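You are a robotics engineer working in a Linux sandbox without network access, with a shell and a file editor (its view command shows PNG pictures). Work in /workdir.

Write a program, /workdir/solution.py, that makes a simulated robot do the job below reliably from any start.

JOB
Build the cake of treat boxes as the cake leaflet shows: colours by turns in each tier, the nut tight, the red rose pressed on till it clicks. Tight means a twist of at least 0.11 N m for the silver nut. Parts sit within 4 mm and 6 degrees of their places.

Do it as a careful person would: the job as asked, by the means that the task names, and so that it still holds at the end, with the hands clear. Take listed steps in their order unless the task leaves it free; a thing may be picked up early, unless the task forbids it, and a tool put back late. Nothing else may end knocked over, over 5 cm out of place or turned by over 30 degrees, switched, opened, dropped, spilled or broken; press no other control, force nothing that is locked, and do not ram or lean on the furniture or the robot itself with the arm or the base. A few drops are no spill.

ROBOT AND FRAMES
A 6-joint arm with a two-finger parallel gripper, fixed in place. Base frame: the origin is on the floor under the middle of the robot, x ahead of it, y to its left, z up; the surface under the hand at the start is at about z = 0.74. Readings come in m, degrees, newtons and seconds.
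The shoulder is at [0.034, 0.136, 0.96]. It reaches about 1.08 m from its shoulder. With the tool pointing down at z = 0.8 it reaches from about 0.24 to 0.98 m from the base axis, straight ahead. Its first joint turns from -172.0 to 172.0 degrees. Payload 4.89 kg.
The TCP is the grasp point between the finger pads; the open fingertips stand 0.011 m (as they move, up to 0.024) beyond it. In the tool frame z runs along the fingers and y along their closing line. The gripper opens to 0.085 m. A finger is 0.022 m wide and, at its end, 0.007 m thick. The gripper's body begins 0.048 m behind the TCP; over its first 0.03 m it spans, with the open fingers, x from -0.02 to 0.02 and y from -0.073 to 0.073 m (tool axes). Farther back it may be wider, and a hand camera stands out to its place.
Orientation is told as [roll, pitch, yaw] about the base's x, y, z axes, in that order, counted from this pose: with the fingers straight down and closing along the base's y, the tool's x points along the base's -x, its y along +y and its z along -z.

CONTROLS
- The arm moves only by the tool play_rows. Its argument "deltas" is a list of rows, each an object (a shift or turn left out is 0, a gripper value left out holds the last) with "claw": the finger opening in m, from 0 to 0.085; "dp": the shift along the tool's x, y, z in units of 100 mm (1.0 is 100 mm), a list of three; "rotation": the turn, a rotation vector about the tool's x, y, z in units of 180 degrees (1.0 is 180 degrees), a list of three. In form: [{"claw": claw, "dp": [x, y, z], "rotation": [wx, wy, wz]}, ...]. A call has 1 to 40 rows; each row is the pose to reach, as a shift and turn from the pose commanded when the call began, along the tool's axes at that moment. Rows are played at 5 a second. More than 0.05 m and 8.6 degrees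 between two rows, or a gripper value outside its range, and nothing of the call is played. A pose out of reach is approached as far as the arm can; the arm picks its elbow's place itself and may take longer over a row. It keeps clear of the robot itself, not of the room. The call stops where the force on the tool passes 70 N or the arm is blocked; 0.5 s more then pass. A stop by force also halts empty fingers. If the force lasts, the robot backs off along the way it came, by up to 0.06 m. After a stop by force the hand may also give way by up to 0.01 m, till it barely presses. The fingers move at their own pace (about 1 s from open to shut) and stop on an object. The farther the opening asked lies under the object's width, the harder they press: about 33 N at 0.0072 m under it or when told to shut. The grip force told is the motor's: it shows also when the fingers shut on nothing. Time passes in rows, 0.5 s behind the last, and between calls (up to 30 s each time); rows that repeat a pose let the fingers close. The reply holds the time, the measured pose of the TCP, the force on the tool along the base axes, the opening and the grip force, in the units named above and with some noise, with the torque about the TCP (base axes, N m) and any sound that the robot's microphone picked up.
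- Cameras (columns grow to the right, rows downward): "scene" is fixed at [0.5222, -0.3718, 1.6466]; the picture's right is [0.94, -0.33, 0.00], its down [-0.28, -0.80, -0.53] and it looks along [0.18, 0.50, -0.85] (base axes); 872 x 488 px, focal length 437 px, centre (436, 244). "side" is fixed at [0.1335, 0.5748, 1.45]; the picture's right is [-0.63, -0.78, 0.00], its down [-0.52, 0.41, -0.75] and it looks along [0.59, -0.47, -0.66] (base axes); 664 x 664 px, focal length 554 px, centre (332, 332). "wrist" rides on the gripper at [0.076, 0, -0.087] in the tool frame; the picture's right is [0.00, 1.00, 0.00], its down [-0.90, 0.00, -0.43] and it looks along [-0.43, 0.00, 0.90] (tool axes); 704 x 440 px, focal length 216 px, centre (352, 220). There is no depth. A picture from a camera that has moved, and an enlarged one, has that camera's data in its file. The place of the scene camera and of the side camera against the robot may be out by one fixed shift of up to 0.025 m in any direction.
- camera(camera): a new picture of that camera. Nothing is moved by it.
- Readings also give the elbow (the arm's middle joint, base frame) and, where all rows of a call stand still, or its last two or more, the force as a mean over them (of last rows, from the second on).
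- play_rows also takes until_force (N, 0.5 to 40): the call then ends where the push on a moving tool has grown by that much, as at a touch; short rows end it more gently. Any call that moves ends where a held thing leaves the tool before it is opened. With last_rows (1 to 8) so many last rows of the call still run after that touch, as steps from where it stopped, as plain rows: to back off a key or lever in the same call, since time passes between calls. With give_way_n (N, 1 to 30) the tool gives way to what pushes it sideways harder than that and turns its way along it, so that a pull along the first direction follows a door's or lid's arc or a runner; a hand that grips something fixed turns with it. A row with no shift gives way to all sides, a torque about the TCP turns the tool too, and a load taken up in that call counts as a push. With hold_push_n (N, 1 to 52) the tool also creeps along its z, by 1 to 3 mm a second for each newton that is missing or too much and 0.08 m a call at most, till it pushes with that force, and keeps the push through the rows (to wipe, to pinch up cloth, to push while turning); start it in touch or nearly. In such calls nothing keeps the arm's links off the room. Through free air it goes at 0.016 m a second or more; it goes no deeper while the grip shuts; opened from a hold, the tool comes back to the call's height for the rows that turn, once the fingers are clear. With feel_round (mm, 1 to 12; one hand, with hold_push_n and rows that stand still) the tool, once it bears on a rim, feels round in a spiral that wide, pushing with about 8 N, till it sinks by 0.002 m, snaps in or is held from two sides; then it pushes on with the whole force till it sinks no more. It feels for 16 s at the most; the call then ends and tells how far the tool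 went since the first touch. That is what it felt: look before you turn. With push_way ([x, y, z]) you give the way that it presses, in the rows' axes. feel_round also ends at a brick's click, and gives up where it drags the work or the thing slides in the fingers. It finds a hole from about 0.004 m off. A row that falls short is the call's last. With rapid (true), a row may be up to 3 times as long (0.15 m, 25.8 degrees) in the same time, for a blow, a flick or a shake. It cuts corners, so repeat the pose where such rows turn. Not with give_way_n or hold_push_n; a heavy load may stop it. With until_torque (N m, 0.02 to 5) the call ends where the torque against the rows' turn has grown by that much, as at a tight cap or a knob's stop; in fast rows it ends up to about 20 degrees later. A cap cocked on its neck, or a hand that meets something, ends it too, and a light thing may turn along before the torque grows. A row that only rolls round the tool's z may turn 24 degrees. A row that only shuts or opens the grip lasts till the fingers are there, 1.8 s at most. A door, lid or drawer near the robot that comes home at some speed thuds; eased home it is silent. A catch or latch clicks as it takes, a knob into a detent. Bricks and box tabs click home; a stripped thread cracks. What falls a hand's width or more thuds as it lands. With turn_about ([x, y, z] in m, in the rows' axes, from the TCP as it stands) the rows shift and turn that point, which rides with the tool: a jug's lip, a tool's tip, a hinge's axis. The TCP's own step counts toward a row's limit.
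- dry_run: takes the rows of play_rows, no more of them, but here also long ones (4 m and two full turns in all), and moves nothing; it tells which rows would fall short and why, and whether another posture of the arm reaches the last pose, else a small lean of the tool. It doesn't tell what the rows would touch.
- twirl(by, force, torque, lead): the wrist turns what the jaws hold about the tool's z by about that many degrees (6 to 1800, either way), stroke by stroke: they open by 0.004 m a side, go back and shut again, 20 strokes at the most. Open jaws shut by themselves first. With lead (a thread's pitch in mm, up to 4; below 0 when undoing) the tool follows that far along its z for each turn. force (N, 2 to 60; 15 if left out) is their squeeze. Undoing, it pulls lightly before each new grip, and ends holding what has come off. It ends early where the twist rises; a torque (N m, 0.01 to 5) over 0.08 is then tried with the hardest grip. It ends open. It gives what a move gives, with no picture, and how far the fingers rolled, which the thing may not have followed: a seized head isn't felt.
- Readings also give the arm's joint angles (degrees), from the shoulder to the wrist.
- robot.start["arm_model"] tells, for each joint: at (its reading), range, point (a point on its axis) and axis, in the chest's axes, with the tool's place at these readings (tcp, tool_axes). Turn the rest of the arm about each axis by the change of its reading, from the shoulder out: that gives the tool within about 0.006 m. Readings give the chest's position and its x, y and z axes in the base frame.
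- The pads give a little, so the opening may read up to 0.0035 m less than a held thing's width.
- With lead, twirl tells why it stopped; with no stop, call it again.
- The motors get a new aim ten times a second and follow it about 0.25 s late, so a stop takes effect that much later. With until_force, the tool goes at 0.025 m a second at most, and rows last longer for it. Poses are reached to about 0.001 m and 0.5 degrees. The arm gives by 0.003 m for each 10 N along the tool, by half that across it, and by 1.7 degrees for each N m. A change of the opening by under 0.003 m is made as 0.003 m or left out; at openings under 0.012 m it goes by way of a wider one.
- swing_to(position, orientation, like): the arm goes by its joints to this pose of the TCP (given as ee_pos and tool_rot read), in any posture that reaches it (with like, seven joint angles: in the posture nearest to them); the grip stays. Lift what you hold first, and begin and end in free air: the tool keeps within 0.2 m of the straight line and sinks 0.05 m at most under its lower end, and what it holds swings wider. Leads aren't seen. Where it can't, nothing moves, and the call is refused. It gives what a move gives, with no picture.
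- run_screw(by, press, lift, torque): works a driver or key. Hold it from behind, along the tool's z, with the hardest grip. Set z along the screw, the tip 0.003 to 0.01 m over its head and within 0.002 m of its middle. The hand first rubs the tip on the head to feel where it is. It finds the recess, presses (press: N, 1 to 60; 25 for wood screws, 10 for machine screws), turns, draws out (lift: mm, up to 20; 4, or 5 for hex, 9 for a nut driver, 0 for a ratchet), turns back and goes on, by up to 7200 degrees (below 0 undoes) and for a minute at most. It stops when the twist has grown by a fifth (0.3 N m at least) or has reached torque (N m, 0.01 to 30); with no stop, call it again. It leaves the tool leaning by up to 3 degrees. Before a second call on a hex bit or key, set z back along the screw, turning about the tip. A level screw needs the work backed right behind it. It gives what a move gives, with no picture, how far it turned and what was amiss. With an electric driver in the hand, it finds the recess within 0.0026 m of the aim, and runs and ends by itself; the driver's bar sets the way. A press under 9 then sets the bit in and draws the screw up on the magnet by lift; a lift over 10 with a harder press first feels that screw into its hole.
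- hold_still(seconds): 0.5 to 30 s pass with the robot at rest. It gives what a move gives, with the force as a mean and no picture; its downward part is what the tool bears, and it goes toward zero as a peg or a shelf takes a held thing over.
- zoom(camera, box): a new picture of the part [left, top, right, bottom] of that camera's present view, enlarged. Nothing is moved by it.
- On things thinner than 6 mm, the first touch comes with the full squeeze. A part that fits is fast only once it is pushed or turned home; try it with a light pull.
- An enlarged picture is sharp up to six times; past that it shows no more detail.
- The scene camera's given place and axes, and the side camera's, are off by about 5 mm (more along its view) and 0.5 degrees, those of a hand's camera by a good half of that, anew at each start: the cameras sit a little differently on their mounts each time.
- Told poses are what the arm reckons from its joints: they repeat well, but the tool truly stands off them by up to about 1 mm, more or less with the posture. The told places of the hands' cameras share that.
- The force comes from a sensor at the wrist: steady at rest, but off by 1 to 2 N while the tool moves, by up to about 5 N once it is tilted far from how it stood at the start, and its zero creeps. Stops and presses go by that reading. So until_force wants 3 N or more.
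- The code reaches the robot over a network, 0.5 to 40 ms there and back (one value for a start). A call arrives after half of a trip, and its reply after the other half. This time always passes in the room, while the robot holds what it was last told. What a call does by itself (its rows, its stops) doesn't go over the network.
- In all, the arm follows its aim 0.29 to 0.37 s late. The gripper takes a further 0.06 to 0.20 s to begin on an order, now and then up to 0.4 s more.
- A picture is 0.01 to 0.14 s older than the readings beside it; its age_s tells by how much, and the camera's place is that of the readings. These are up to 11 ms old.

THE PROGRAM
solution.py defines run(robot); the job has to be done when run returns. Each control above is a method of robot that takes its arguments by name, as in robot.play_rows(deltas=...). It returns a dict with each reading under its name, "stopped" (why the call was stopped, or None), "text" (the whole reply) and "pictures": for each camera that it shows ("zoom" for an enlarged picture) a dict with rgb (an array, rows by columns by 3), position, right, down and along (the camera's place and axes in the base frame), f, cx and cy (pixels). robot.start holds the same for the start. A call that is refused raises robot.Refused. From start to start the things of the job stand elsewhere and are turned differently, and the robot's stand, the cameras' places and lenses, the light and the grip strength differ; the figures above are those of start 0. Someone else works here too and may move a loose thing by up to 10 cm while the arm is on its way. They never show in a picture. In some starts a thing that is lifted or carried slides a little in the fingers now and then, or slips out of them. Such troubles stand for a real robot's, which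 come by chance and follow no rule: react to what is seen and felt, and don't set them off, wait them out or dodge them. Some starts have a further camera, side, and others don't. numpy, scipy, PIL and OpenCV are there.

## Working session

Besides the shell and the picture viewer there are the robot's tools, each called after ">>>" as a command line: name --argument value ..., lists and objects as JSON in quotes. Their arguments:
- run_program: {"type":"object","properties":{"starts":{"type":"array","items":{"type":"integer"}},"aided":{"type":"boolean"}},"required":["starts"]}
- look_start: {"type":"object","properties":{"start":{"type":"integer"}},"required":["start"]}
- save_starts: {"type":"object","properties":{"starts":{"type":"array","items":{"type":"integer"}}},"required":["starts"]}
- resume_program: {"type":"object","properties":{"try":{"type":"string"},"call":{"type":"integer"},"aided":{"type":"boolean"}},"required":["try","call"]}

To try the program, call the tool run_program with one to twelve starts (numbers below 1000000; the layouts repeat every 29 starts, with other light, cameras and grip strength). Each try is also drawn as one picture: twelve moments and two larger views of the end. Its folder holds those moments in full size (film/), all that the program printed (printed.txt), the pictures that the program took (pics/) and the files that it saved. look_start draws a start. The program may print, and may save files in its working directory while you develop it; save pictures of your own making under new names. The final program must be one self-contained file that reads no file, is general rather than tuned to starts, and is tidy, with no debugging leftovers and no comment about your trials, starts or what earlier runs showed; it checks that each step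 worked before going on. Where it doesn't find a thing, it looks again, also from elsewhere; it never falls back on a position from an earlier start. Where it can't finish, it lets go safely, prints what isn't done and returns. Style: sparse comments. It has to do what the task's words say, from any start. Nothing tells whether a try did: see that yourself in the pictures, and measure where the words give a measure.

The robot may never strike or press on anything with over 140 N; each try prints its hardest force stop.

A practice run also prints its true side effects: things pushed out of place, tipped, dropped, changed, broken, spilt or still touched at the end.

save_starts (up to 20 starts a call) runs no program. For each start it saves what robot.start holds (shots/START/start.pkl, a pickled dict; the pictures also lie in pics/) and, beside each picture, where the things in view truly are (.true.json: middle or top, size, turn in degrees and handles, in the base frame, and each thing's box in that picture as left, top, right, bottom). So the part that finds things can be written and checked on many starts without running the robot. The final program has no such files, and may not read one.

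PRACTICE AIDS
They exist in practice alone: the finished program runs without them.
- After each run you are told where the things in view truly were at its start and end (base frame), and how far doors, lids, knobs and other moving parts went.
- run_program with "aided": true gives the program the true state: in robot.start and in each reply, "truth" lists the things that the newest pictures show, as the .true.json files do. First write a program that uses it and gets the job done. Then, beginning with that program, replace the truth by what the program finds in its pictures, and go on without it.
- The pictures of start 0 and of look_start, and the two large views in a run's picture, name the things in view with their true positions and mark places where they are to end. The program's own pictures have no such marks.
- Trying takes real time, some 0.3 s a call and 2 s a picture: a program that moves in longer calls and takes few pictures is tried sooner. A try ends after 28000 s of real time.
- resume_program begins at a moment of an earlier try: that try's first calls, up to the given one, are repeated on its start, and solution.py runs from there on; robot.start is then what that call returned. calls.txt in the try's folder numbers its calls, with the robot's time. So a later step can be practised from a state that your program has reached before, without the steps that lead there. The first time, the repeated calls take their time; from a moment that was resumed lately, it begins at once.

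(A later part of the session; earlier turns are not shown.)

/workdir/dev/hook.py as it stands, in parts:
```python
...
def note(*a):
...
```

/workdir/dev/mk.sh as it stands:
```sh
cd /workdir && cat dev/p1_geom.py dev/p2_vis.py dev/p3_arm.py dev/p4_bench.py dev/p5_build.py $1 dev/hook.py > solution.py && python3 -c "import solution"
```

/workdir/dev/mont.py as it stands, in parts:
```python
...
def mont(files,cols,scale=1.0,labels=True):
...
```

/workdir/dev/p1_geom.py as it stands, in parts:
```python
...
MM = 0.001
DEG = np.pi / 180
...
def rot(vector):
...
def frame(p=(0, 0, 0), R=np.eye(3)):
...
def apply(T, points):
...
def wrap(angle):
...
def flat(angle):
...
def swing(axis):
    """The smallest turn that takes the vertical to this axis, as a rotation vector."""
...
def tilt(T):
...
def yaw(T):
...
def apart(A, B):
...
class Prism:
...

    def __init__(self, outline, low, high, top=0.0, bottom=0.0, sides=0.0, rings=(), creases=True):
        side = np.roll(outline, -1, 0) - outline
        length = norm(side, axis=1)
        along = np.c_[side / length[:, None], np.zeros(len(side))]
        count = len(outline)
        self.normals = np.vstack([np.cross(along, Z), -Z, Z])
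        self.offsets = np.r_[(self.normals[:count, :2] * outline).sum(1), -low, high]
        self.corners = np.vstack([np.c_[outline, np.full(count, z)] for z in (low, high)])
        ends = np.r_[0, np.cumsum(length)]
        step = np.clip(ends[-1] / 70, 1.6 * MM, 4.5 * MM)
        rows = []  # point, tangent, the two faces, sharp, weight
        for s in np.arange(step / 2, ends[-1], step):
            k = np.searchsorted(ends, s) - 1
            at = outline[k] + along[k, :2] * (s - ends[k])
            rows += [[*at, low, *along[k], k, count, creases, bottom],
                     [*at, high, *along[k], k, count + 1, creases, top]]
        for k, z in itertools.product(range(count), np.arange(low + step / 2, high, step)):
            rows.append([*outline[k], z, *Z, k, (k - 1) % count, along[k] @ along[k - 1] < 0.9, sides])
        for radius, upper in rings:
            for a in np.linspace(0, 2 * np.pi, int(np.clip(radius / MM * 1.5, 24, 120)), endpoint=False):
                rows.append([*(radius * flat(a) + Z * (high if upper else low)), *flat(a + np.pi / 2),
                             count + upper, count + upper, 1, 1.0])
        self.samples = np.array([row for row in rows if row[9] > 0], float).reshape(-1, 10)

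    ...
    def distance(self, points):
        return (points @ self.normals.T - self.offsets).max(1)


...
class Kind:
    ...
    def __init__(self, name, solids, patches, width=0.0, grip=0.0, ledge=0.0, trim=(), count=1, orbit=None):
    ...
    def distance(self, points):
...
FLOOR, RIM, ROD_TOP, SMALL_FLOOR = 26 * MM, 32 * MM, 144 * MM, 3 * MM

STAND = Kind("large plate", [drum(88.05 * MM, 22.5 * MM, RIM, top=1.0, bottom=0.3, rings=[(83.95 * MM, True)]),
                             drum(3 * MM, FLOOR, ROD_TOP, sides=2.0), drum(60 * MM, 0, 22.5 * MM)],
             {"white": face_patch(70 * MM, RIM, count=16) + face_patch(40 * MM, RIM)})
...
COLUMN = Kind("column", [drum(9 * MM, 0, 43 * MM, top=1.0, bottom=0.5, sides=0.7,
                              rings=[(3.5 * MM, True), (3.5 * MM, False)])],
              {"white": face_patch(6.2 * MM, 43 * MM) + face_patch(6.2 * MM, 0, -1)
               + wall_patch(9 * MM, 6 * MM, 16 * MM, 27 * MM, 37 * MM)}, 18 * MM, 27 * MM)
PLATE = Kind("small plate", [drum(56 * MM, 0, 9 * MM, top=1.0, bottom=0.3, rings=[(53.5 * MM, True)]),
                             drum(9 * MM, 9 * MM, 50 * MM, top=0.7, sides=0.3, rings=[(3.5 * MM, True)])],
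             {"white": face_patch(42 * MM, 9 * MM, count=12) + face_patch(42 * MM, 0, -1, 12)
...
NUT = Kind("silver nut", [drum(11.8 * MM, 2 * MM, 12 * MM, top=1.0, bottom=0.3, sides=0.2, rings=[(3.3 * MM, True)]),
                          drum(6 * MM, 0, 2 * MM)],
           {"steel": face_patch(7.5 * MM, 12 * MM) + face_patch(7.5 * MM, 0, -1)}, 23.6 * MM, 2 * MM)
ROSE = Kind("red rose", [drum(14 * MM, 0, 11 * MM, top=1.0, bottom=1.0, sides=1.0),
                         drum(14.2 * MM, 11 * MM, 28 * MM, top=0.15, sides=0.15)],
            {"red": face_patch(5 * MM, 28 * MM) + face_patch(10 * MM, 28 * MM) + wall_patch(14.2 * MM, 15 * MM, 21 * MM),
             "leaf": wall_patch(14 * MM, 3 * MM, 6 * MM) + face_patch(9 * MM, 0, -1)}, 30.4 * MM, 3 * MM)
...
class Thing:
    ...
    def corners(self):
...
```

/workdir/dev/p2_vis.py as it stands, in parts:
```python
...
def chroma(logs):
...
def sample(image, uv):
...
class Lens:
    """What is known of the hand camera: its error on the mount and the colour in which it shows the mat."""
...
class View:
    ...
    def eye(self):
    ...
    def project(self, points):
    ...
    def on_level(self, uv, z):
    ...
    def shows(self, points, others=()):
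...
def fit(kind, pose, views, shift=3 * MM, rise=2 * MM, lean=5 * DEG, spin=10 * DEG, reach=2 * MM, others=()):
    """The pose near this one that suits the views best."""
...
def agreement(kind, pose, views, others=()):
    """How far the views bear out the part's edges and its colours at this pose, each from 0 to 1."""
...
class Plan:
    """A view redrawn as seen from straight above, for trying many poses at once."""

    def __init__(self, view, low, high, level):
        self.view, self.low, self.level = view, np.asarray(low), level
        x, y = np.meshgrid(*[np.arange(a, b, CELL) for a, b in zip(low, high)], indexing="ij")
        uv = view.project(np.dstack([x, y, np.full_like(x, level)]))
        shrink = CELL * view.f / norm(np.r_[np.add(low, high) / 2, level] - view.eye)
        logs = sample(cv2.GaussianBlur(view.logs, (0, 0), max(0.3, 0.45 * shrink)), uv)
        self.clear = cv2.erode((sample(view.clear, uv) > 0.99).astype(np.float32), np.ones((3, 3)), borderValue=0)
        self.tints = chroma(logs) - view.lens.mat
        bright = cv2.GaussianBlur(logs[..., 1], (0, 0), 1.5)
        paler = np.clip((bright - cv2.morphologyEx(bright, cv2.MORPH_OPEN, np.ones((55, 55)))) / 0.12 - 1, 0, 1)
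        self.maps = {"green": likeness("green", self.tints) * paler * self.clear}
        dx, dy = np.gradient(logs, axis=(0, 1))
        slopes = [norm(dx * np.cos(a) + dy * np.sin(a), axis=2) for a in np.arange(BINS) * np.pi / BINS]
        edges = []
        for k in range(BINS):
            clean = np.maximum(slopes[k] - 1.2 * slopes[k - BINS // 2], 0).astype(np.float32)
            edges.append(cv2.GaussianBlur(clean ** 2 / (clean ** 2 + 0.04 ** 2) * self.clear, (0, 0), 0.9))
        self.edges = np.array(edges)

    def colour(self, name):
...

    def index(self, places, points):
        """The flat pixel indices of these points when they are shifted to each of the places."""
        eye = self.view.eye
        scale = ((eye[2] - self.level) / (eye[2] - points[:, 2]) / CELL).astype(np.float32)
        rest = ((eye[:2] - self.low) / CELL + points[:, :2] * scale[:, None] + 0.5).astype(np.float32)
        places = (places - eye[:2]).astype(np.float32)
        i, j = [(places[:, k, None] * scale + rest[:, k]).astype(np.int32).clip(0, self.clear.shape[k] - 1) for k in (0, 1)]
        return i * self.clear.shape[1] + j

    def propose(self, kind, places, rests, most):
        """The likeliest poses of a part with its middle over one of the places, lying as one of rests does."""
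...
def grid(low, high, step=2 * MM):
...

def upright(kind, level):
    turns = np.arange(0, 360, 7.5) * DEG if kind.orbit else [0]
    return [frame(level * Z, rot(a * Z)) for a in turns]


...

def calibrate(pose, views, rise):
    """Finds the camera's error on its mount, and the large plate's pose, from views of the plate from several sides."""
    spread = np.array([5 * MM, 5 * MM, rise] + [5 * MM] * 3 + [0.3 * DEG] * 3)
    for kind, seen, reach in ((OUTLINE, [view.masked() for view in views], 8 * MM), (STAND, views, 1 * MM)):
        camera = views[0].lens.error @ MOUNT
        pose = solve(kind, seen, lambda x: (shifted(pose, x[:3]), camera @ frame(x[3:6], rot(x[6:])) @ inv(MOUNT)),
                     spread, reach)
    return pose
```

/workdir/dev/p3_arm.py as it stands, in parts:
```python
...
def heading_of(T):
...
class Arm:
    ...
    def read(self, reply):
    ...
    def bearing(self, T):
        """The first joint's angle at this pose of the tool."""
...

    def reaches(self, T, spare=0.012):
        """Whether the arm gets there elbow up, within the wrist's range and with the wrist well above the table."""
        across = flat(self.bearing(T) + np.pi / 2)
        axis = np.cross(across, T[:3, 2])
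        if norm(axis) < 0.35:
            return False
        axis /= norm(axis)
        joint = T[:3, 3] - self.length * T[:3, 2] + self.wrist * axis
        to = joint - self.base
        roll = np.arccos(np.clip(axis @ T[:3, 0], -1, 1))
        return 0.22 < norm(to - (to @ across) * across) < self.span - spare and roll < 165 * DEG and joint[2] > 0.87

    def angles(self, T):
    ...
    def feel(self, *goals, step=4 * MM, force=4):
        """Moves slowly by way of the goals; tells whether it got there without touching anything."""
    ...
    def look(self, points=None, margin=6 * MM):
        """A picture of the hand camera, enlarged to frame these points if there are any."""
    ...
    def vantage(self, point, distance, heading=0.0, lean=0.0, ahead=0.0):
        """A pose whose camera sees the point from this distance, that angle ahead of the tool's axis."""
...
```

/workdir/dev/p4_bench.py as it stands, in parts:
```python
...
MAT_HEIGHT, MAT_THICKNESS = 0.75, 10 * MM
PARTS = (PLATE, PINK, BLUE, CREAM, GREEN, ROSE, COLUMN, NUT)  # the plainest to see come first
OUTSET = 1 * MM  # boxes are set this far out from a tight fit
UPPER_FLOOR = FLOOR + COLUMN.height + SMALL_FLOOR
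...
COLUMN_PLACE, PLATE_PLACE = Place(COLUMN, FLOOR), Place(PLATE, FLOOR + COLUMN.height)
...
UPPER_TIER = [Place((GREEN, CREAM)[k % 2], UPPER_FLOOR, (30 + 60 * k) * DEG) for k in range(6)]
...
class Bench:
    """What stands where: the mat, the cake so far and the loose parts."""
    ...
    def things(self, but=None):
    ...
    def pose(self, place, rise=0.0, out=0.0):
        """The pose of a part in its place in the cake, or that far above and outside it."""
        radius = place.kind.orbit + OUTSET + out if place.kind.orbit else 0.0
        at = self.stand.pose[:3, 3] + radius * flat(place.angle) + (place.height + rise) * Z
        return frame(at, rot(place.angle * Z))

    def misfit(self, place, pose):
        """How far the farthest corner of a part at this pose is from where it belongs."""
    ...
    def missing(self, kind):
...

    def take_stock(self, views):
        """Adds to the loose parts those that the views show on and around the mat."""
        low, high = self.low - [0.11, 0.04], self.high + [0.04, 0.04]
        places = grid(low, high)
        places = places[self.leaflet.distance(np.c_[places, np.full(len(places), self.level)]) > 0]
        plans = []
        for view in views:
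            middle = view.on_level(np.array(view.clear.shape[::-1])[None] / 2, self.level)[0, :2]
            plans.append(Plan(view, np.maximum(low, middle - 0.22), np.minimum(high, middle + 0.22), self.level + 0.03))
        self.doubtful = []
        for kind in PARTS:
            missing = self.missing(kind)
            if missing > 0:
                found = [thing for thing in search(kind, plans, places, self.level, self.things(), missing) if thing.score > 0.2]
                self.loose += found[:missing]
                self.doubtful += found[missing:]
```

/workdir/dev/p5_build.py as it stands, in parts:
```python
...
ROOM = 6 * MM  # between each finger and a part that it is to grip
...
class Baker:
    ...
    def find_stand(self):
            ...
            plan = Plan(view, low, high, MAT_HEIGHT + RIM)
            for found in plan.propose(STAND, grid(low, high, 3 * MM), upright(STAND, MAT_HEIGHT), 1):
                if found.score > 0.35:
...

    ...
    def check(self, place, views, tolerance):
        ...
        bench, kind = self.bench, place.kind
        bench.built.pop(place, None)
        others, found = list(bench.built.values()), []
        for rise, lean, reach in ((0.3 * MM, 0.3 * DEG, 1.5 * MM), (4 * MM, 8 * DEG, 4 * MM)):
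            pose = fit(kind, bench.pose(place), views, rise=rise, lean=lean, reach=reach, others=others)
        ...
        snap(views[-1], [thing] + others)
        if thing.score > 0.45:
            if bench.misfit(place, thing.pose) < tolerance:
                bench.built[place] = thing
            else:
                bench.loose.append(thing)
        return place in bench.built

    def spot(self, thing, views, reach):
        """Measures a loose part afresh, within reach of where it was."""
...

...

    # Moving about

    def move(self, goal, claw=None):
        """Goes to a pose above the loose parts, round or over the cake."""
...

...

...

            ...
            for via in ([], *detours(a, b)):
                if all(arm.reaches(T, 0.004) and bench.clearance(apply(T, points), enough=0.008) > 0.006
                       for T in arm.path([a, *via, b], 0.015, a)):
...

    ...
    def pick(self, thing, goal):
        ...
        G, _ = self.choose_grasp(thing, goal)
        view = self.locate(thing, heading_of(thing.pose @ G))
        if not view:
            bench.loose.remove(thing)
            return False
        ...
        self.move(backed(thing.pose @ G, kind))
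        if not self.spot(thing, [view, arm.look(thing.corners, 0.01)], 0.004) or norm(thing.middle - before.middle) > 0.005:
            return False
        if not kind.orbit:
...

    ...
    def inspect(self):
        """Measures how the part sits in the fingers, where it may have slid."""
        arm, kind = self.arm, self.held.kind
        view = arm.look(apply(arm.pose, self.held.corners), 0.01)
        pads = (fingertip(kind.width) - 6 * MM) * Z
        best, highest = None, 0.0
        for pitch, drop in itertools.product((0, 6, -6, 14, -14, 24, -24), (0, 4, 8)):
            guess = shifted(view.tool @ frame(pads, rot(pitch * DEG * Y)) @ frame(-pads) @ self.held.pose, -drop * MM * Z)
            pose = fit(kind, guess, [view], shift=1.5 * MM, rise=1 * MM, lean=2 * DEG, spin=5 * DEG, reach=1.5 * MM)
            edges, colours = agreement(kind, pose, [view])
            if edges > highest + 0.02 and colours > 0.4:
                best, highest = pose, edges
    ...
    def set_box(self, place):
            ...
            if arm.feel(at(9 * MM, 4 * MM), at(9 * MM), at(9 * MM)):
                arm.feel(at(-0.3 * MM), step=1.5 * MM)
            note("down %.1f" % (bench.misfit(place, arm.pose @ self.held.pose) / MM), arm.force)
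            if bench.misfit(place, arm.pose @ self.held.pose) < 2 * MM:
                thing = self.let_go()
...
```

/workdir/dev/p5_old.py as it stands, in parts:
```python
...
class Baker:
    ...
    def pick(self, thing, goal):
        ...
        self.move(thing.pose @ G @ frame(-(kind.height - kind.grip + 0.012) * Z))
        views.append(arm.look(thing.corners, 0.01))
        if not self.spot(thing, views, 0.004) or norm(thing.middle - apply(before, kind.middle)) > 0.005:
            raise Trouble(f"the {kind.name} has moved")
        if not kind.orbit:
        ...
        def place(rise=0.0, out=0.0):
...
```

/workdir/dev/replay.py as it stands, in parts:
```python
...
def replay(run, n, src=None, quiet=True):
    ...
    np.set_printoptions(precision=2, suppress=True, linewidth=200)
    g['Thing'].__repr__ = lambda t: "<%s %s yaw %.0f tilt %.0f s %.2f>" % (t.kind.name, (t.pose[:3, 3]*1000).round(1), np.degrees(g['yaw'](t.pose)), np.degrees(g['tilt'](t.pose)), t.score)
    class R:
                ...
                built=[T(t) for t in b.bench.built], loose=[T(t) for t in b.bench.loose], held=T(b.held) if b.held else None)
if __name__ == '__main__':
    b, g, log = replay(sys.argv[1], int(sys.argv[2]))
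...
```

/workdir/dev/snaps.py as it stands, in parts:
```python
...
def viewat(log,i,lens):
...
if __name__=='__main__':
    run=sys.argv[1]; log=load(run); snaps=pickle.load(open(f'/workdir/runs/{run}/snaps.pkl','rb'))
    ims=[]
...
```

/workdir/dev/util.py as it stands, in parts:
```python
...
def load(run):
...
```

View /workdir/pics/m.png

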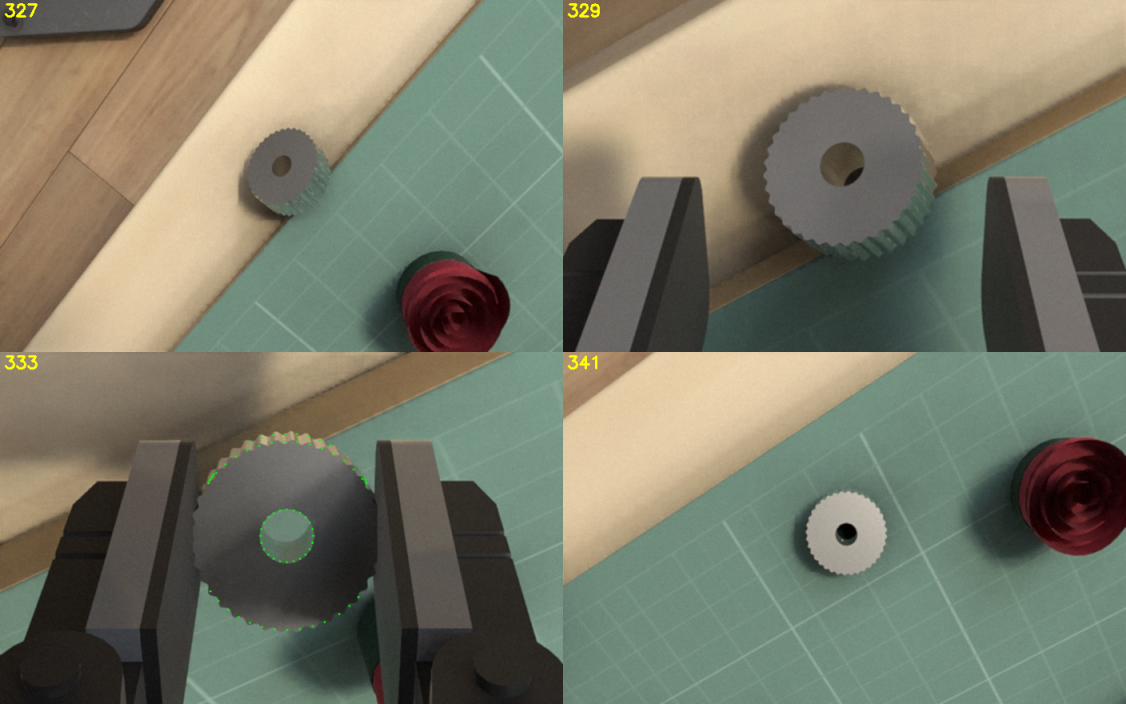

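```bash
cd /workdir; python3 - <<'E'
def sub(p, pairs):
    s=open(p).read()
    for a,b in pairs:
        assert s.count(a)==1,(p,a,s.count(a))
        s=s.replace(a,b)
    open(p,'w').write(s)
sub('dev/p1_geom.py',[
('''sides=0.0, rings=(), creases=True):
''','''sides=0.0, rings=(), creases=True, hollow=None):
        self.hollow = hollow  # the radius and the floor's height of a dish
'''),
('''        return (points @ self.normals.T - self.offsets).max(1)
''','''        gap = (points @ self.normals.T - self.offsets).max(1)
        if self.hollow:
            gap = np.maximum(gap, np.minimum(self.hollow[0] - norm(points[:, :2], axis=1), points[:, 2] - self.hollow[1]))
        return gap
'''),
('''RIM, top=1.0, bottom=0.3, rings=[(83.95 * MM, True)]),
''','''RIM, top=1.0, bottom=0.3, rings=[(83.95 * MM, True)],
                                  hollow=(83.95 * MM, FLOOR)),
'''),
('''top=1.0, bottom=0.3, rings=[(53.5 * MM, True)]),
''','''top=1.0, bottom=0.3, rings=[(53.5 * MM, True)],
                                  hollow=(53.5 * MM, SMALL_FLOOR)),
'''),
])
s=open('dev/p2_vis.py').read()
a=s.index('def upright(kind'); b=s.index('def calibrate')
s=s[:a]+'''def resting(kind, level, tipped):
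    """The poses of a part that is tipped so and rests on this level, at every turn about the vertical."""
    turns = np.arange(0, 360, 7.5) * DEG if kind.orbit or tipped[2, 2] ** 2 < 0.99 else [0]
    return [frame((level - (kind.corners @ tipped[2]).min()) * Z, rot(a * Z) @ tipped) for a in turns]


def usual_rests(kind, level):
    """A part's poses standing and lying, in groups."""
    if kind.orbit:
        sides = [rot(swing(-normal)).T for normal in kind.solids[0].normals[[0, -4]]]
    else:
        sides = [rot(90 * DEG * Y)] * (kind in (COLUMN, ROSE))
    return [resting(kind, level, tipped) for tipped in [np.eye(3), *sides]]


def odd_rests(kind, level):
    """A part's poses at every tilt, in groups."""
    groups = []
    for lean in np.arange(0, 91 if kind in (COLUMN, NUT) else 181, 22.5 if kind.orbit else 15) * DEG:
        count = max(1, round(14 * np.sin(lean))) if kind.orbit else 1
        groups += [resting(kind, level, rot(lean * flat(2 * np.pi * k / count)))[::2] for k in range(count)]
    return groups


def overlap(thing, others):
    """Whether the part would fill room that one of the others takes up."""
    inner = np.vstack([solid.corners.mean(0) + 0.6 * (solid.corners[::5] - solid.corners.mean(0)) for solid in thing.kind.solids])
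    inner = apply(thing.pose, inner)
    return any(other.distance(inner).min() < 0 for other in others if apart(other.pose, thing.pose) < 0.16)


def exposure(thing, views, others):
    """The share of the part that the others leave uncovered in the view that shows it best."""
    points = apply(thing.pose, thing.kind.surface[::4])
    return max(view.shows(points, others).mean() for view in views)


def search(kind, plans, places, groups, known, most, views=None, guesses=()):
    """The parts of this kind that the plans show over these places, the surest first."""
    views = views or [plan.view for plan in plans]
    proposals = [thing for plan, rests in itertools.product(plans, groups) for thing in plan.propose(kind, places, rests, most)]
    proposals = (thing.pose for thing in sorted(proposals, key=lambda thing: -thing.score) if not overlap(thing, known))
    candidates = []
    for pose in [*guesses, *itertools.islice(proposals, 60)]:
        others = [other for other in known if apart(other.pose, pose) < 0.2]
        for lean, rise, reach in ((0.01 * DEG, 0.3 * MM, 1.5 * MM), (12 * DEG, 5 * MM, 4 * MM), (12 * DEG, 5 * MM, 2 * MM)):
            pose = fit(kind, pose, views, rise=rise, lean=lean, reach=reach, others=others)
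            thing = Thing(kind, pose, np.prod(agreement(kind, pose, views, others)) - 0.2 * lean)
            thing.score *= min(1, exposure(thing, views, others) / 0.6)
            candidates.append(thing)
            if thing.score > 0.9:
                break
    found = []
    for thing in sorted(candidates, key=lambda thing: -thing.score):
        if not overlap(thing, known + found):
            found.append(thing)
    return found


'''+s[b:]
open('dev/p2_vis.py','w').write(s)
sub('dev/p2_vis.py',[
('''    def __init__(self, view, low, high, level):
        self.view, self.low, self.level = view, np.asarray(low), level
''','''    def __init__(self, view, low, high, level):
        self.view, self.low, self.level = view, np.asarray(low), level
'''),
('''    def index(self, places, points):
''','''    def discount(self, things):
        """Blanks the colours that these known parts account for."""
        for thing in things:
            for name, solid in itertools.product(thing.kind.patches, thing.kind.solids):
                index = self.index(np.zeros((1, 2)), apply(thing.pose, solid.corners))[0]
                outline = cv2.convexHull(np.c_[np.divmod(index, self.clear.shape[1])[::-1]].astype(np.int32))
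                cv2.fillConvexPoly(self.colour(name), outline, 0)

    def index(self, places, points):
'''),
])
sub('dev/p3_arm.py',[
('def reaches(self, T, spare=0.012):','def reaches(self, T, spare=0.012, roll=158 * DEG):'),
('''        roll = np.arccos(np.clip(axis @ T[:3, 0], -1, 1))
        return 0.22 < norm(to - (to @ across) * across) < self.span - spare and roll < 165 * DEG and joint[2] > 0.87
''','''        within = 0.22 < norm(to - (to @ across) * across) < self.span - spare
        return within and axis @ T[:3, 0] >= np.cos(roll) and joint[2] > 0.87
'''),
])
sub('dev/p4_bench.py',[
('OUTSET = 1 * MM','OUTSET = 0.3 * MM'),
('''        at = self.stand.pose[:3, 3] + radius * flat(place.angle) + (place.height + rise) * Z
        return frame(at, rot(place.angle * Z))
''','''        plate = self.built[PLATE_PLACE] if place in UPPER_TIER else self.stand
        at = np.r_[plate.pose[:2, 3], self.level + place.height + rise] + radius * flat(place.angle)
        return frame(at, rot(place.angle * Z))
'''),
('''search(kind, plans, places, self.level, self.things(), missing) if thing.score > 0.2]
''','''search(kind, plans, places, usual_rests(kind, self.level), self.things(), missing + 2) if thing.score > 0.2]
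'''),
])
sub('dev/p5_build.py',[
('upright(STAND, MAT_HEIGHT)','[frame(MAT_HEIGHT * Z)]'),
('all(arm.reaches(T, 0.004) and','all(arm.reaches(T, 0.002, np.pi) and'),
])
E
cat > dev/t_odd.py <<'E'
exec(open('/workdir/dev/snaps.py').read().split("if __name__")[0])
import time
Thing.__repr__ = lambda t: "<%s %s yaw %.0f tilt %.0f s %.2f>" % (t.kind.name, (t.pose[:3, 3] / MM).round(1), yaw(t.pose) / DEG, tilt(t.pose) / DEG, t.score)
from replay import replay
def setup(run,n=22):
    b,g,log=replay(run,n)
    lens=Lens(); lens.error=b.arm.lens.error; lens.mat=b.arm.lens.mat
    bench=Bench(b.bench.stand.pose,b.bench.low,b.bench.high)
    return log,lens,bench,b
E
cat > dev/t_odd1.py <<'E'
exec(open('/workdir/dev/t_odd.py').read())
log,lens,bench,b=setup('013_start2')
print(lens.error[:3,3]/MM)
v1=viewat(log,327,lens)[0]; v2=viewat(log,329,lens)[0]
mid=np.array([0.428,-0.02])
for views in ([v1],[v1,v2]):
  for groups in (usual_rests(NUT,bench.level),odd_rests(NUT,bench.level-0.005)):
    t=time.time()
    plans=[Plan(v,mid-0.07,mid+0.07,bench.level+0.008) for v in views]
    print(search(NUT,plans,grid(mid-0.02,mid+0.02),groups,[],1)[:2],time.time()-t)
views=[viewat(log,i,lens)[0] for i in (4,6,8,10,12,14)]
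t=time.time(); bench.take_stock(views); print(time.time()-t); print(*bench.loose,sep='\n'); print(bench.doubtful)
E
python3 dev/t_odd1.py
```

```text
[-0.63  2.58  0.64]
[<silver nut [425.4 -18.8 748.6] yaw 0 tilt 0 s 0.57>] 0.0213162899017334
[<silver nut [431.  -20.4 744.5] yaw -98 tilt 42 s 0.83>, <silver nut [421.6 -38.5 755.4] yaw 88 tilt 90 s -0.00>] 0.1437687873840332
[<silver nut [430.9 -20.7 742.8] yaw 1 tilt 41 s 0.86>] 0.06472420692443848
[<silver nut [430.9 -20.7 742.9] yaw 177 tilt 41 s 0.87>, <silver nut [421.6 -40.1 755.5] yaw 87 tilt 90 s -0.00>] 0.4259915351867676
27.577449321746826
<small plate [ 762.  -223.7  748.4] yaw -1 tilt 0 s 0.77>
<large pink box [474.8 311.  748.5] yaw 70 tilt 0 s 0.95>
<large pink box [705.2 285.3 748.3] yaw 176 tilt 0 s 0.89>
<large pink box [601.6 194.7 748.3] yaw 171 tilt 0 s 0.88>
<large pink box [559.1 383.  748.5] yaw -5 tilt 0 s 0.84>
<large blue box [601.6 282.  748.1] yaw -170 tilt 0 s 0.87>
<large blue box [471.3 198.6 748.5] yaw 37 tilt 0 s 0.86>
<large blue box [705.3 190.9 748.3] yaw -173 tilt 0 s 0.84>
<large blue box [760.1 399.2 748.5] yaw 109 tilt 0 s 0.81>
<small cream box [ 498.  -325.6  748.7] yaw -145 tilt 0 s 0.89>
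<small cream box [ 450.7 -136.7  748.5] yaw -111 tilt 0 s 0.80>
<small cream box [ 581.3 -221.1  748.3] yaw 171 tilt 0 s 0.68>
<small green box [ 496.3 -222.9  748.4] yaw -170 tilt 0 s 0.92>
<small green box [ 628.  -330.6  748.6] yaw -89 tilt 0 s 0.79>
<small green box [ 635.6 -114.7  748.4] yaw -71 tilt 0 s 0.76>
<red rose [489.3 -15.2 748.5] yaw -1 tilt 0 s 0.70>
<column [464.3 115.5 748.5] yaw 1 tilt 0 s 0.90>
<silver nut [431.3 -22.3 746.4] yaw -4 tilt 25 s 0.46>
[<small green box [444.5 -21.  766. ] yaw -122 tilt 89 s 0.32>, <small green box [532.  -19.9 769.2] yaw -57 tilt 97 s 0.31>, <column [ 762.4 -235.4  757.7] yaw -78 tilt 90 s 0.37>, <column [464.4 136.1 762.9] yaw -95 tilt 98 s 0.29>, <column [427.8 -13.8 748. ] yaw 2 tilt 3 s 0.21>, <column [619.3 165.6 752.3] yaw 16 tilt 88 s 0.20>]
```

```bash
cd /workdir; python3 - <<'E'
def sub(p, pairs):
    s=open(p).read()
    for a,b in pairs:
        assert s.count(a)==1,(p,a,s.count(a))
        s=s.replace(a,b)
    open(p,'w').write(s)
s=open('dev/p4_bench.py').read()
s=s[:s.index('    def take_stock')]+'''    def take_stock(self, views):
        """Adds to the loose parts those that the views show: first those that rest flat, then any that have tumbled."""
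        low, high = self.low - [0.11, 0.04], self.high + [0.04, 0.04]
        places = grid(low, high)
        places = places[self.leaflet.distance(np.c_[places, np.full(len(places), self.level)]) > 0]
        plans = []
        for view in views:
            middle = view.on_level(np.array(view.clear.shape[::-1])[None] / 2, self.level)[0, :2]
            plans.append(Plan(view, np.maximum(low, middle - 0.22), np.minimum(high, middle + 0.22), self.level + 0.03))
        self.doubtful = []
        for kind in PARTS:
            if self.missing(kind) > 0:
                found = search(kind, plans, places, usual_rests(kind, self.level), self.things(), self.missing(kind) + 2)
                self.loose += [thing for thing in found[:self.missing(kind)] if thing.score > 0.6]
                self.doubtful += [thing for thing in found if 0.2 < thing.score and thing not in self.loose]
        for plan in plans:
            plan.discount(self.things())
        for kind in PARTS:
            found = [thing for thing in self.doubtful if thing.kind is kind]
            for rise in (-0.005, 0.025, 0.05, 0.075, 0.1):
                if self.missing(kind) > 0:
                    spots = places[self.supported(places, rise)]
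                    found += search(kind, plans, spots, odd_rests(kind, self.level + rise), self.things(), self.missing(kind))
                    self.adopt(found, 0.6)
            self.adopt(found, 0.3)
            self.doubtful = [thing for thing in self.doubtful if thing.kind is not kind]
            self.doubtful += [thing for thing in found if 0.2 < thing.score and thing not in self.loose][:4]

    def supported(self, places, rise):
        """Over which of the places a part could rest this far above the mat."""
        near = np.full(len(places), rise < 0)
        for thing in self.things():
            if thing.corners[:, 2].max() > self.level + rise - 0.01:
                near |= norm(places - thing.middle[:2], axis=1) < min(thing.kind.radius, 0.088) + 0.02
        return near

    def adopt(self, found, least):
        found.sort(key=lambda thing: -thing.score)
        for thing in found:
            if thing.score > least and self.missing(thing.kind) > 0 and not overlap(thing, self.things()):
                self.loose.append(thing)
'''
open('dev/p4_bench.py','w').write(s)

s=open('dev/p5_build.py').read()
a=s.index('    def spot(self'); b=s.index('    # Moving about')
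s=s[:a]+'''    def spot(self, thing, views, reach, tumbled=False):
        """Measures a loose part afresh, within reach of where it was; tells how well the last view bears it out."""
        bench, kind, middle = self.bench, thing.kind, thing.middle
        margin, known = reach + kind.radius + 0.03, bench.things(thing)
        plans = [Plan(view, middle[:2] - margin, middle[:2] + margin, middle[2]) for view in views[-1 - tumbled:]]
        groups = odd_rests(kind, thing.corners[:, 2].min()) if tumbled else usual_rests(kind, bench.level)
        found = search(kind, plans, grid(middle[:2] - reach, middle[:2] + reach), groups, known, 3 - 2 * tumbled, views, [thing.pose])
        score = min(found[0].score, np.prod(agreement(kind, found[0].pose, views[-1:], known))) if found else 0.0
        note("spot", tumbled, "%.2f" % score, found[:2])
        if score > 0.3:
            thing.pose, thing.score = found[0].pose, score
        return score

    def locate(self, thing, heading):
        """Looks at a loose part from near by, and around it if it has gone; gives the views that show it."""
        arm, opening = self.arm, thing.kind.width + 2 * ROOM
        for distance, reach in ((0.2, 0.03), (0.3, 0.12), (0.2, 0.03)):
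            self.move(arm.vantage(thing.middle, distance, heading, ahead=8 * DEG), claw=opening)
            views = [arm.look(thing.corners, reach + 0.01)]
            score = self.spot(thing, views, reach)
            if reach > 0.1:
                continue
            if score > 0.15 and (score < 0.7 or tilt(thing.pose) > 5 * DEG):
                aside = heading - np.copysign(90 * DEG, wrap(heading - arm.bearing(arm.pose)))
                self.move(arm.vantage(thing.middle, distance, aside, 15 * DEG, 8 * DEG))
                views.append(arm.look(thing.corners, reach + 0.01))
                score = self.spot(thing, views, 0.02, tumbled=True)
            if score > 0.5:
                return views
        return None

'''+s[b:]
open('dev/p5_build.py','w').write(s)
sub('dev/p5_build.py',[
('''        view = self.locate(thing, heading_of(thing.pose @ G))
        if not view:
''','''        views = self.locate(thing, heading_of(thing.pose @ G))
        if not views:
'''),
('''        if not self.spot(thing, [view, arm.look(thing.corners, 0.01)], 0.004) or norm(thing.middle - before.middle) > 0.005:
''','''        views.append(arm.look(thing.corners, 0.01))
        if self.spot(thing, views, 0.004) < 0.45 or norm(thing.middle - before.middle) > 0.005:
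'''),
('''                arm.feel(at(-0.3 * MM), step=1.5 * MM)
''','''                arm.feel(at(-0.3 * MM), step=1.5 * MM)
            self.inspect()
'''),
('''        bench.built.pop(place, None)
        others, found = list(bench.built.values()), []
''','''        felt = bench.built.pop(place, None)
        others, found = list(bench.built.values()), []
'''),
('''        if thing.score > 0.45:
            if bench.misfit(place, thing.pose) < tolerance:
                bench.built[place] = thing
            else:
                bench.loose.append(thing)
''','''        if thing.score > 0.45 and bench.misfit(place, thing.pose) < tolerance:
            bench.built[place] = thing
        elif felt and not kind.orbit:
            bench.built[place] = felt  # it was felt going down the rod
        elif thing.score > 0.45:
            bench.loose.append(thing)
'''),
('''        view = arm.look(apply(arm.pose, self.held.corners), 0.01)
        pads''','''        view = arm.look(apply(arm.pose, self.held.corners), 0.01)
        others = [thing for thing in self.bench.built.values() if thing.kind.orbit]
        pads'''),
('''spin=5 * DEG, reach=1.5 * MM)
            edges, colours = agreement(kind, pose, [view])
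''','''spin=5 * DEG, reach=1.5 * MM,
                       others=others)
            edges, colours = agreement(kind, pose, [view], others)
'''),
('''others = [thing for thing in self.bench.built.values() if thing.kind.orbit]''','''others = [thing for thing in self.bench.things() if apart(thing.pose, arm.pose) < 0.15]'''),
])
E
cat > dev/t_odd1.py <<'E'
exec(open('/workdir/dev/t_odd.py').read())
for run in sys.argv[1:]:
    log,lens,bench,b=setup(run)
    views=[viewat(log,i,lens)[0] for i in (4,6,8,10,12,14)]
    t=time.time(); bench.take_stock(views); print(run,time.time()-t, [(k.name,bench.missing(k)) for k in PARTS if bench.missing(k)]); print(*[t for t in bench.loose if t.score<0.7 or tilt(t.pose)>0.05],sep='\n'); print(bench.doubtful)
E
python3 dev/t_odd1.py 013_start1 013_start2; sh dev/mk.sh
```

```text
013_start1 88.22178959846497 []
<silver nut [ 785.9 -119.3  845.5] yaw 37 tilt 61 s 0.46>
[<small green box [637.  -92.8 767.8] yaw 55 tilt 90 s 0.32>, <column [ 839.1 -223.3  757.6] yaw -69 tilt 90 s 0.44>, <column [529.2 -34.9 746.4] yaw 1 tilt 2 s 0.39>, <column [ 766.3 -102.8  757.5] yaw 180 tilt 90 s 0.28>, <column [711.1 111.7 757.6] yaw 14 tilt 90 s 0.22>, <silver nut [523.7 -38.5 744.7] yaw -4 tilt 22 s 0.44>, <silver nut [651.  -73.7 829.5] yaw 131 tilt 80 s 0.42>, <silver nut [807.5  63.3 859.6] yaw -151 tilt 75 s 0.41>, <silver nut [707.2 103.8 756.1] yaw -169 tilt 63 s 0.40>]
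013_start2 51.281381368637085 []
<small cream box [ 581.3 -221.1  748.3] yaw 171 tilt 0 s 0.68>
<silver nut [431.6 -20.9 744.2] yaw -101 tilt 43 s 0.79>
[<small green box [444.5 -21.  766. ] yaw -122 tilt 89 s 0.32>, <small green box [532.  -19.9 769.2] yaw -57 tilt 97 s 0.31>, <column [ 762.4 -235.4  757.7] yaw -78 tilt 90 s 0.37>, <column [464.4 136.1 762.9] yaw -95 tilt 98 s 0.29>, <column [427.8 -13.8 748. ] yaw 2 tilt 3 s 0.21>, <column [619.3 165.6 752.3] yaw 16 tilt 88 s 0.20>, <silver nut [431.3 -22.3 746.4] yaw -4 tilt 25 s 0.46>, <silver nut [626.1 252.6 755.7] yaw -147 tilt 90 s 0.38>]
```

```bash
cd /workdir; cat > dev/t_crop.py <<'E'
exec(open('/workdir/dev/t_odd.py').read())
run=sys.argv[1]; P=np.array(eval(sys.argv[2]))*MM; idx=eval(sys.argv[3]); R=float(sys.argv[4]) if len(sys.argv)>4 else 0.04
log=load(run); lens=Lens(); lens.error=pickle.load(open(f'/workdir/runs/{run}/snaps.pkl','rb'))[0][1]
ims=[]
for i in idx:
    v,p=viewat(log,i,lens); uv=v.project(P[None])[0]; r=int(R*v.f/norm(P-v.eye))
    if not(0<uv[0]<704 and 0<uv[1]<440): continue
    im=cv2.getRectSubPix(bgr(p),(2*r,2*r),tuple(map(float,uv))); im=cv2.resize(im,(400,400),interpolation=cv2.INTER_CUBIC); cv2.putText(im,str(i),(5,20),0,0.7,(0,255,255),2); ims.append(im)
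cv2.imwrite('/workdir/pics/m.png',mont(ims,3,1))
E
python3 dev/t_crop.py 013_start1 "[524,-38,752]" "[4,6,8,10,12,14,244,246,248,250,252,254]"
```

```text
(no output)
```

View /workdir/pics/m.png

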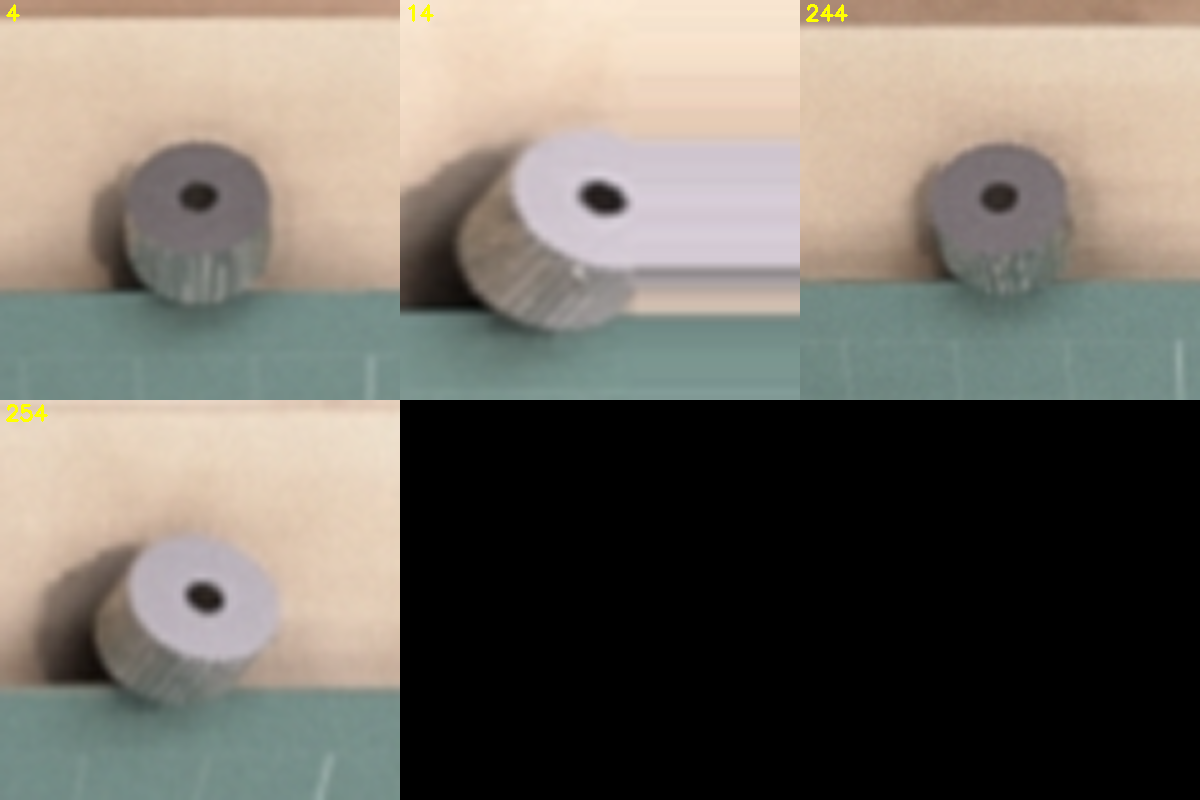

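```bash
cd /workdir; cat > dev/t_odd2.py <<'E'
exec(open('/workdir/dev/t_odd.py').read())
log=load('013_start1'); lens=Lens(); b,g,_=replay('013_start1',22); lens.error=b.arm.lens.error; lens.mat=b.arm.lens.mat
print(lens.error[:3,3]/MM, lens.mat)
for idx in ((4,14),(244,254)):
  views=[viewat(log,i,lens)[0] for i in idx]
  for a in (20,40,50):
    T=frame([0.529,-0.039,0.743],rot(-a*DEG*Y))
    T=fit(NUT,T,views,rise=5*MM,lean=12*DEG,reach=4*MM)
    print(Thing(NUT,T),[np.array(agreement(NUT,T,[v])) for v in views])
  for v in views:
    sp=apply(T,NUT.colours(apply(inv(T),v.eye))['steel']); print((chroma(sample(v.logs,v.project(sp)[None])[0])-lens.mat).mean(0))
E
python3 dev/t_odd2.py
```

```text
[-5.63  3.84 11.54] [-0.17 -0.04]
<silver nut [531.9 -38.  744.4] yaw 2 tilt 41 s 1.00> [array([0.74, 1.02]), array([0.91, 1.02])]
<silver nut [531.9 -38.  744.4] yaw 2 tilt 42 s 1.00> [array([0.75, 1.02]), array([0.91, 1.02])]
<silver nut [530.9 -39.  745.1] yaw -2 tilt 59 s 1.00> [array([0.42, 1.02]), array([0.44, 0.  ])]
[0.25 0.04]Traceback (most recent call last):
  File "/workdir/dev/t_odd2.py", line 11, in <module>
    sp=apply(T,NUT.colours(apply(inv(T),v.eye))['steel']); print((chroma(sample(v.logs,v.project(sp)[None])[0])-lens.mat).mean(0))
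               ~~~~~~~~~~~~~~~~~~~~~~~~~~~~~~~~^^^^^^^^^
KeyError: 'steel'
```

```bash
cd /workdir; cat > dev/t_odd2.py <<'E'
exec(open('/workdir/dev/t_odd.py').read())
log=load('013_start1'); lens=Lens(); b,g,_=replay('013_start1',3) if 0 else (None,None,None)
lens.error=pickle.load(open(f'/workdir/runs/013_start1/snaps.pkl','rb'))[0][1]; lens.mat=np.array([-0.17,-0.04],np.float32)
mid=np.array([0.528,-0.038])
for i in (4,244,254):
    v=viewat(log,i,lens)[0]; print(i,v.eye)
    plan=Plan(v,mid-0.2,mid+0.2,0.7787)
    for rests in odd_rests(NUT,0.7437):
        print(plan.propose(NUT,grid(mid-0.02,mid+0.02),rests,1), plan.propose(NUT,grid(mid-0.18,mid+0.18),rests,2))
E
python3 dev/t_odd2.py
```

```text
4 [ 0.57 -0.03  1.11]
[<silver nut [528.  -38.  743.7] yaw 0 tilt 0 s 0.48>] [<silver nut [528.  -38.  743.7] yaw 0 tilt 0 s 0.48>, <silver nut [ 580.  -206.   743.7] yaw 0 tilt 0 s 0.35>]
[<silver nut [524.4 -38.  745.3] yaw 90 tilt 15 s 0.51>] [<silver nut [524.4 -38.  745.3] yaw 90 tilt 15 s 0.51>, <silver nut [ 581.1 -207.1  745.3] yaw -135 tilt 15 s 0.39>]
[<silver nut [531.  -38.  747.9] yaw -90 tilt 30 s 0.56>] [<silver nut [531.  -38.  747.9] yaw -90 tilt 30 s 0.56>, <silver nut [ 580.  -211.   747.9] yaw 180 tilt 30 s 0.39>]
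[<silver nut [532.2 -38.  750.6] yaw -90 tilt 45 s 0.55>] [<silver nut [532.2 -38.  750.6] yaw -90 tilt 45 s 0.55>, <silver nut [698.  103.8 750.6] yaw 180 tilt 45 s 0.41>]
[<silver nut [515.  -41.3 752.9] yaw 105 tilt 60 s 0.51>] [<silver nut [701.3 103.  752.9] yaw -165 tilt 60 s 0.54>, <silver nut [515.  -41.3 752.9] yaw 105 tilt 60 s 0.51>]
[<silver nut [531.  -43.1 754.6] yaw -60 tilt 75 s 0.50>] [<silver nut [665.  -68.9 754.6] yaw 120 tilt 75 s 0.72>, <silver nut [681.9 -92.1 754.6] yaw 135 tilt 75 s 0.71>]
[<silver nut [514.  -30.  755.5] yaw -90 tilt 90 s 0.59>] [<silver nut [623.  108.8 755.5] yaw -150 tilt 90 s 0.85>, <silver nut [637.  116.8 755.5] yaw -150 tilt 90 s 0.84>]
244 [0.53 0.03 1.1 ]
[<silver nut [524.  -38.  743.7] yaw 0 tilt 0 s 0.46>] [<silver nut [524.  -38.  743.7] yaw 0 tilt 0 s 0.46>, <silver nut [706.  -30.  743.7] yaw 0 tilt 0 s 0.30>]
[<silver nut [527.5 -38.4 745.3] yaw -105 tilt 15 s 0.48>] [<silver nut [527.5 -38.4 745.3] yaw -105 tilt 15 s 0.48>, <silver nut [704.9 -33.1 745.3] yaw 135 tilt 15 s 0.38>]
[<silver nut [530.9 -35.2 747.9] yaw -75 tilt 30 s 0.51>] [<silver nut [530.9 -35.2 747.9] yaw -75 tilt 30 s 0.51>, <silver nut [703.  -34.  747.9] yaw 90 tilt 30 s 0.37>]
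[<silver nut [532.1 -34.9 750.6] yaw -75 tilt 45 s 0.58>] [<silver nut [532.1 -34.9 750.6] yaw -75 tilt 45 s 0.58>, <silver nut [678.3 -74.1 750.6] yaw 120 tilt 45 s 0.40>]
[<silver nut [513.  -39.3 752.9] yaw 105 tilt 60 s 0.46>] [<silver nut [669.5 -70.6 752.9] yaw 120 tilt 60 s 0.54>, <silver nut [657.    3.3 752.9] yaw 75 tilt 60 s 0.50>]
[<silver nut [532.9 -43.  754.6] yaw -30 tilt 75 s 0.49>] [<silver nut [665.  -68.9 754.6] yaw 120 tilt 75 s 0.70>, <silver nut [656.4 -49.5 754.6] yaw 105 tilt 75 s 0.69>]
[<silver nut [532.2 -39.8 755.5] yaw -45 tilt 90 s 0.57>] [<silver nut [664.8 -73.  755.5] yaw 120 tilt 90 s 0.82>, <silver nut [675.8 -38.4 755.5] yaw -75 tilt 90 s 0.80>]
254 [ 0.53 -0.22  1.1 ]
[<silver nut [528.  -52.  743.7] yaw 0 tilt 0 s 0.38>] [<silver nut [528.  -52.  743.7] yaw 0 tilt 0 s 0.38>, <silver nut [696.  -62.  743.7] yaw 0 tilt 0 s 0.31>]
[<silver nut [525.5 -40.4 745.3] yaw -105 tilt 15 s 0.44>] [<silver nut [525.5 -40.4 745.3] yaw -105 tilt 15 s 0.44>, <silver nut [525.2 -57.3 745.3] yaw 150 tilt 15 s 0.36>]
[<silver nut [528.9 -42.8 747.9] yaw -105 tilt 30 s 0.53>] [<silver nut [528.9 -42.8 747.9] yaw -105 tilt 30 s 0.53>, <silver nut [703.4  29.5 747.9] yaw 60 tilt 30 s 0.39>]
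[<silver nut [532.2 -42.  750.6] yaw -90 tilt 45 s 0.53>] [<silver nut [532.2 -42.  750.6] yaw -90 tilt 45 s 0.53>, <silver nut [682.3 -48.1 750.6] yaw 120 tilt 45 s 0.43>]
[<silver nut [515.5 -35.4 752.9] yaw 60 tilt 60 s 0.52>] [<silver nut [701.4 -98.5 752.9] yaw 150 tilt 60 s 0.60>, <silver nut [667.5 -64.6 752.9] yaw 120 tilt 60 s 0.58>]
[<silver nut [539.  -52.9 754.6] yaw -120 tilt 75 s 0.56>] [<silver nut [652.2 -12.  754.6] yaw 90 tilt 75 s 0.64>, <silver nut [677.  -54.9 754.6] yaw 120 tilt 75 s 0.64>]
[<silver nut [526.2 -54.4 755.5] yaw 75 tilt 90 s 0.61>] [<silver nut [674.  -18.  755.5] yaw -90 tilt 90 s 0.79>, <silver nut [677.8   8.4 755.5] yaw -105 tilt 90 s 0.78>]
```

```bash
cd /workdir; cat > dev/t_odd2.py <<'E'
exec(open('/workdir/dev/t_odd.py').read())
log=load('013_start1'); lens=Lens()
lens.error=pickle.load(open(f'/workdir/runs/013_start1/snaps.pkl','rb'))[0][1]; lens.mat=np.array([-0.17,-0.04],np.float32)
mid=np.array([0.528,-0.038])
views=[viewat(log,i,lens)[0] for i in (4,6,8,10,12,14)]
plan=Plan(views[0],mid-0.2,mid+0.2,0.7787)
for rests in odd_rests(NUT,0.7437)[1:4]:
    pose=plan.propose(NUT,grid(mid-0.02,mid+0.02),rests,1)[0].pose
    for lean, rise, reach in ((0.01 * DEG, 0.3 * MM, 1.5 * MM), (12 * DEG, 5 * MM, 4 * MM), (12 * DEG, 5 * MM, 2 * MM)):
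        pose = fit(NUT, pose, views, rise=rise, lean=lean, reach=reach)
        print(Thing(NUT,pose),np.array(agreement(NUT,pose,views)),[round(agreement(NUT,pose,[v])[0],2) for v in views])
E
python3 dev/t_odd2.py
```

```text
<silver nut [524.9 -38.3 745.1] yaw 87 tilt 15 s 1.00> [0.45 1.02] [np.float64(0.49), np.float64(0.04), 0.0, 0.0, 0.0, np.float64(0.4)]
<silver nut [524.3 -37.8 744. ] yaw 89 tilt 19 s 1.00> [0.45 1.02] [np.float64(0.44), np.float64(0.1), 0.0, 0.0, 0.0, np.float64(0.46)]
<silver nut [523.6 -38.4 744.5] yaw 91 tilt 22 s 1.00> [0.47 1.02] [np.float64(0.48), np.float64(0.09), 0.0, 0.0, 0.0, np.float64(0.45)]
<silver nut [531.8 -38.1 747.8] yaw -89 tilt 30 s 1.00> [0.42 1.02] [np.float64(0.52), 0.0, 0.0, 0.0, 0.0, np.float64(0.21)]
<silver nut [531.9 -38.  744.7] yaw -88 tilt 41 s 1.00> [0.8  1.02] [np.float64(0.73), np.float64(0.18), 0.0, 0.0, 0.0, np.float64(0.9)]
<silver nut [531.9 -38.  744.7] yaw -88 tilt 42 s 1.00> [0.8  1.02] [np.float64(0.74), np.float64(0.18), 0.0, 0.0, 0.0, np.float64(0.9)]
<silver nut [532.8 -38.5 750.6] yaw -94 tilt 45 s 1.00> [0.6  1.02] [np.float64(0.75), 0.0, 0.0, 0.0, 0.0, np.float64(0.17)]
<silver nut [531.9 -38.  744.7] yaw -91 tilt 42 s 1.00> [0.8  1.02] [np.float64(0.74), np.float64(0.21), 0.0, 0.0, 0.0, np.float64(0.9)]
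<silver nut [531.9 -38.  744.7] yaw -90 tilt 42 s 1.00> [0.8  1.02] [np.float64(0.74), np.float64(0.21), 0.0, 0.0, 0.0, np.float64(0.9)]
```

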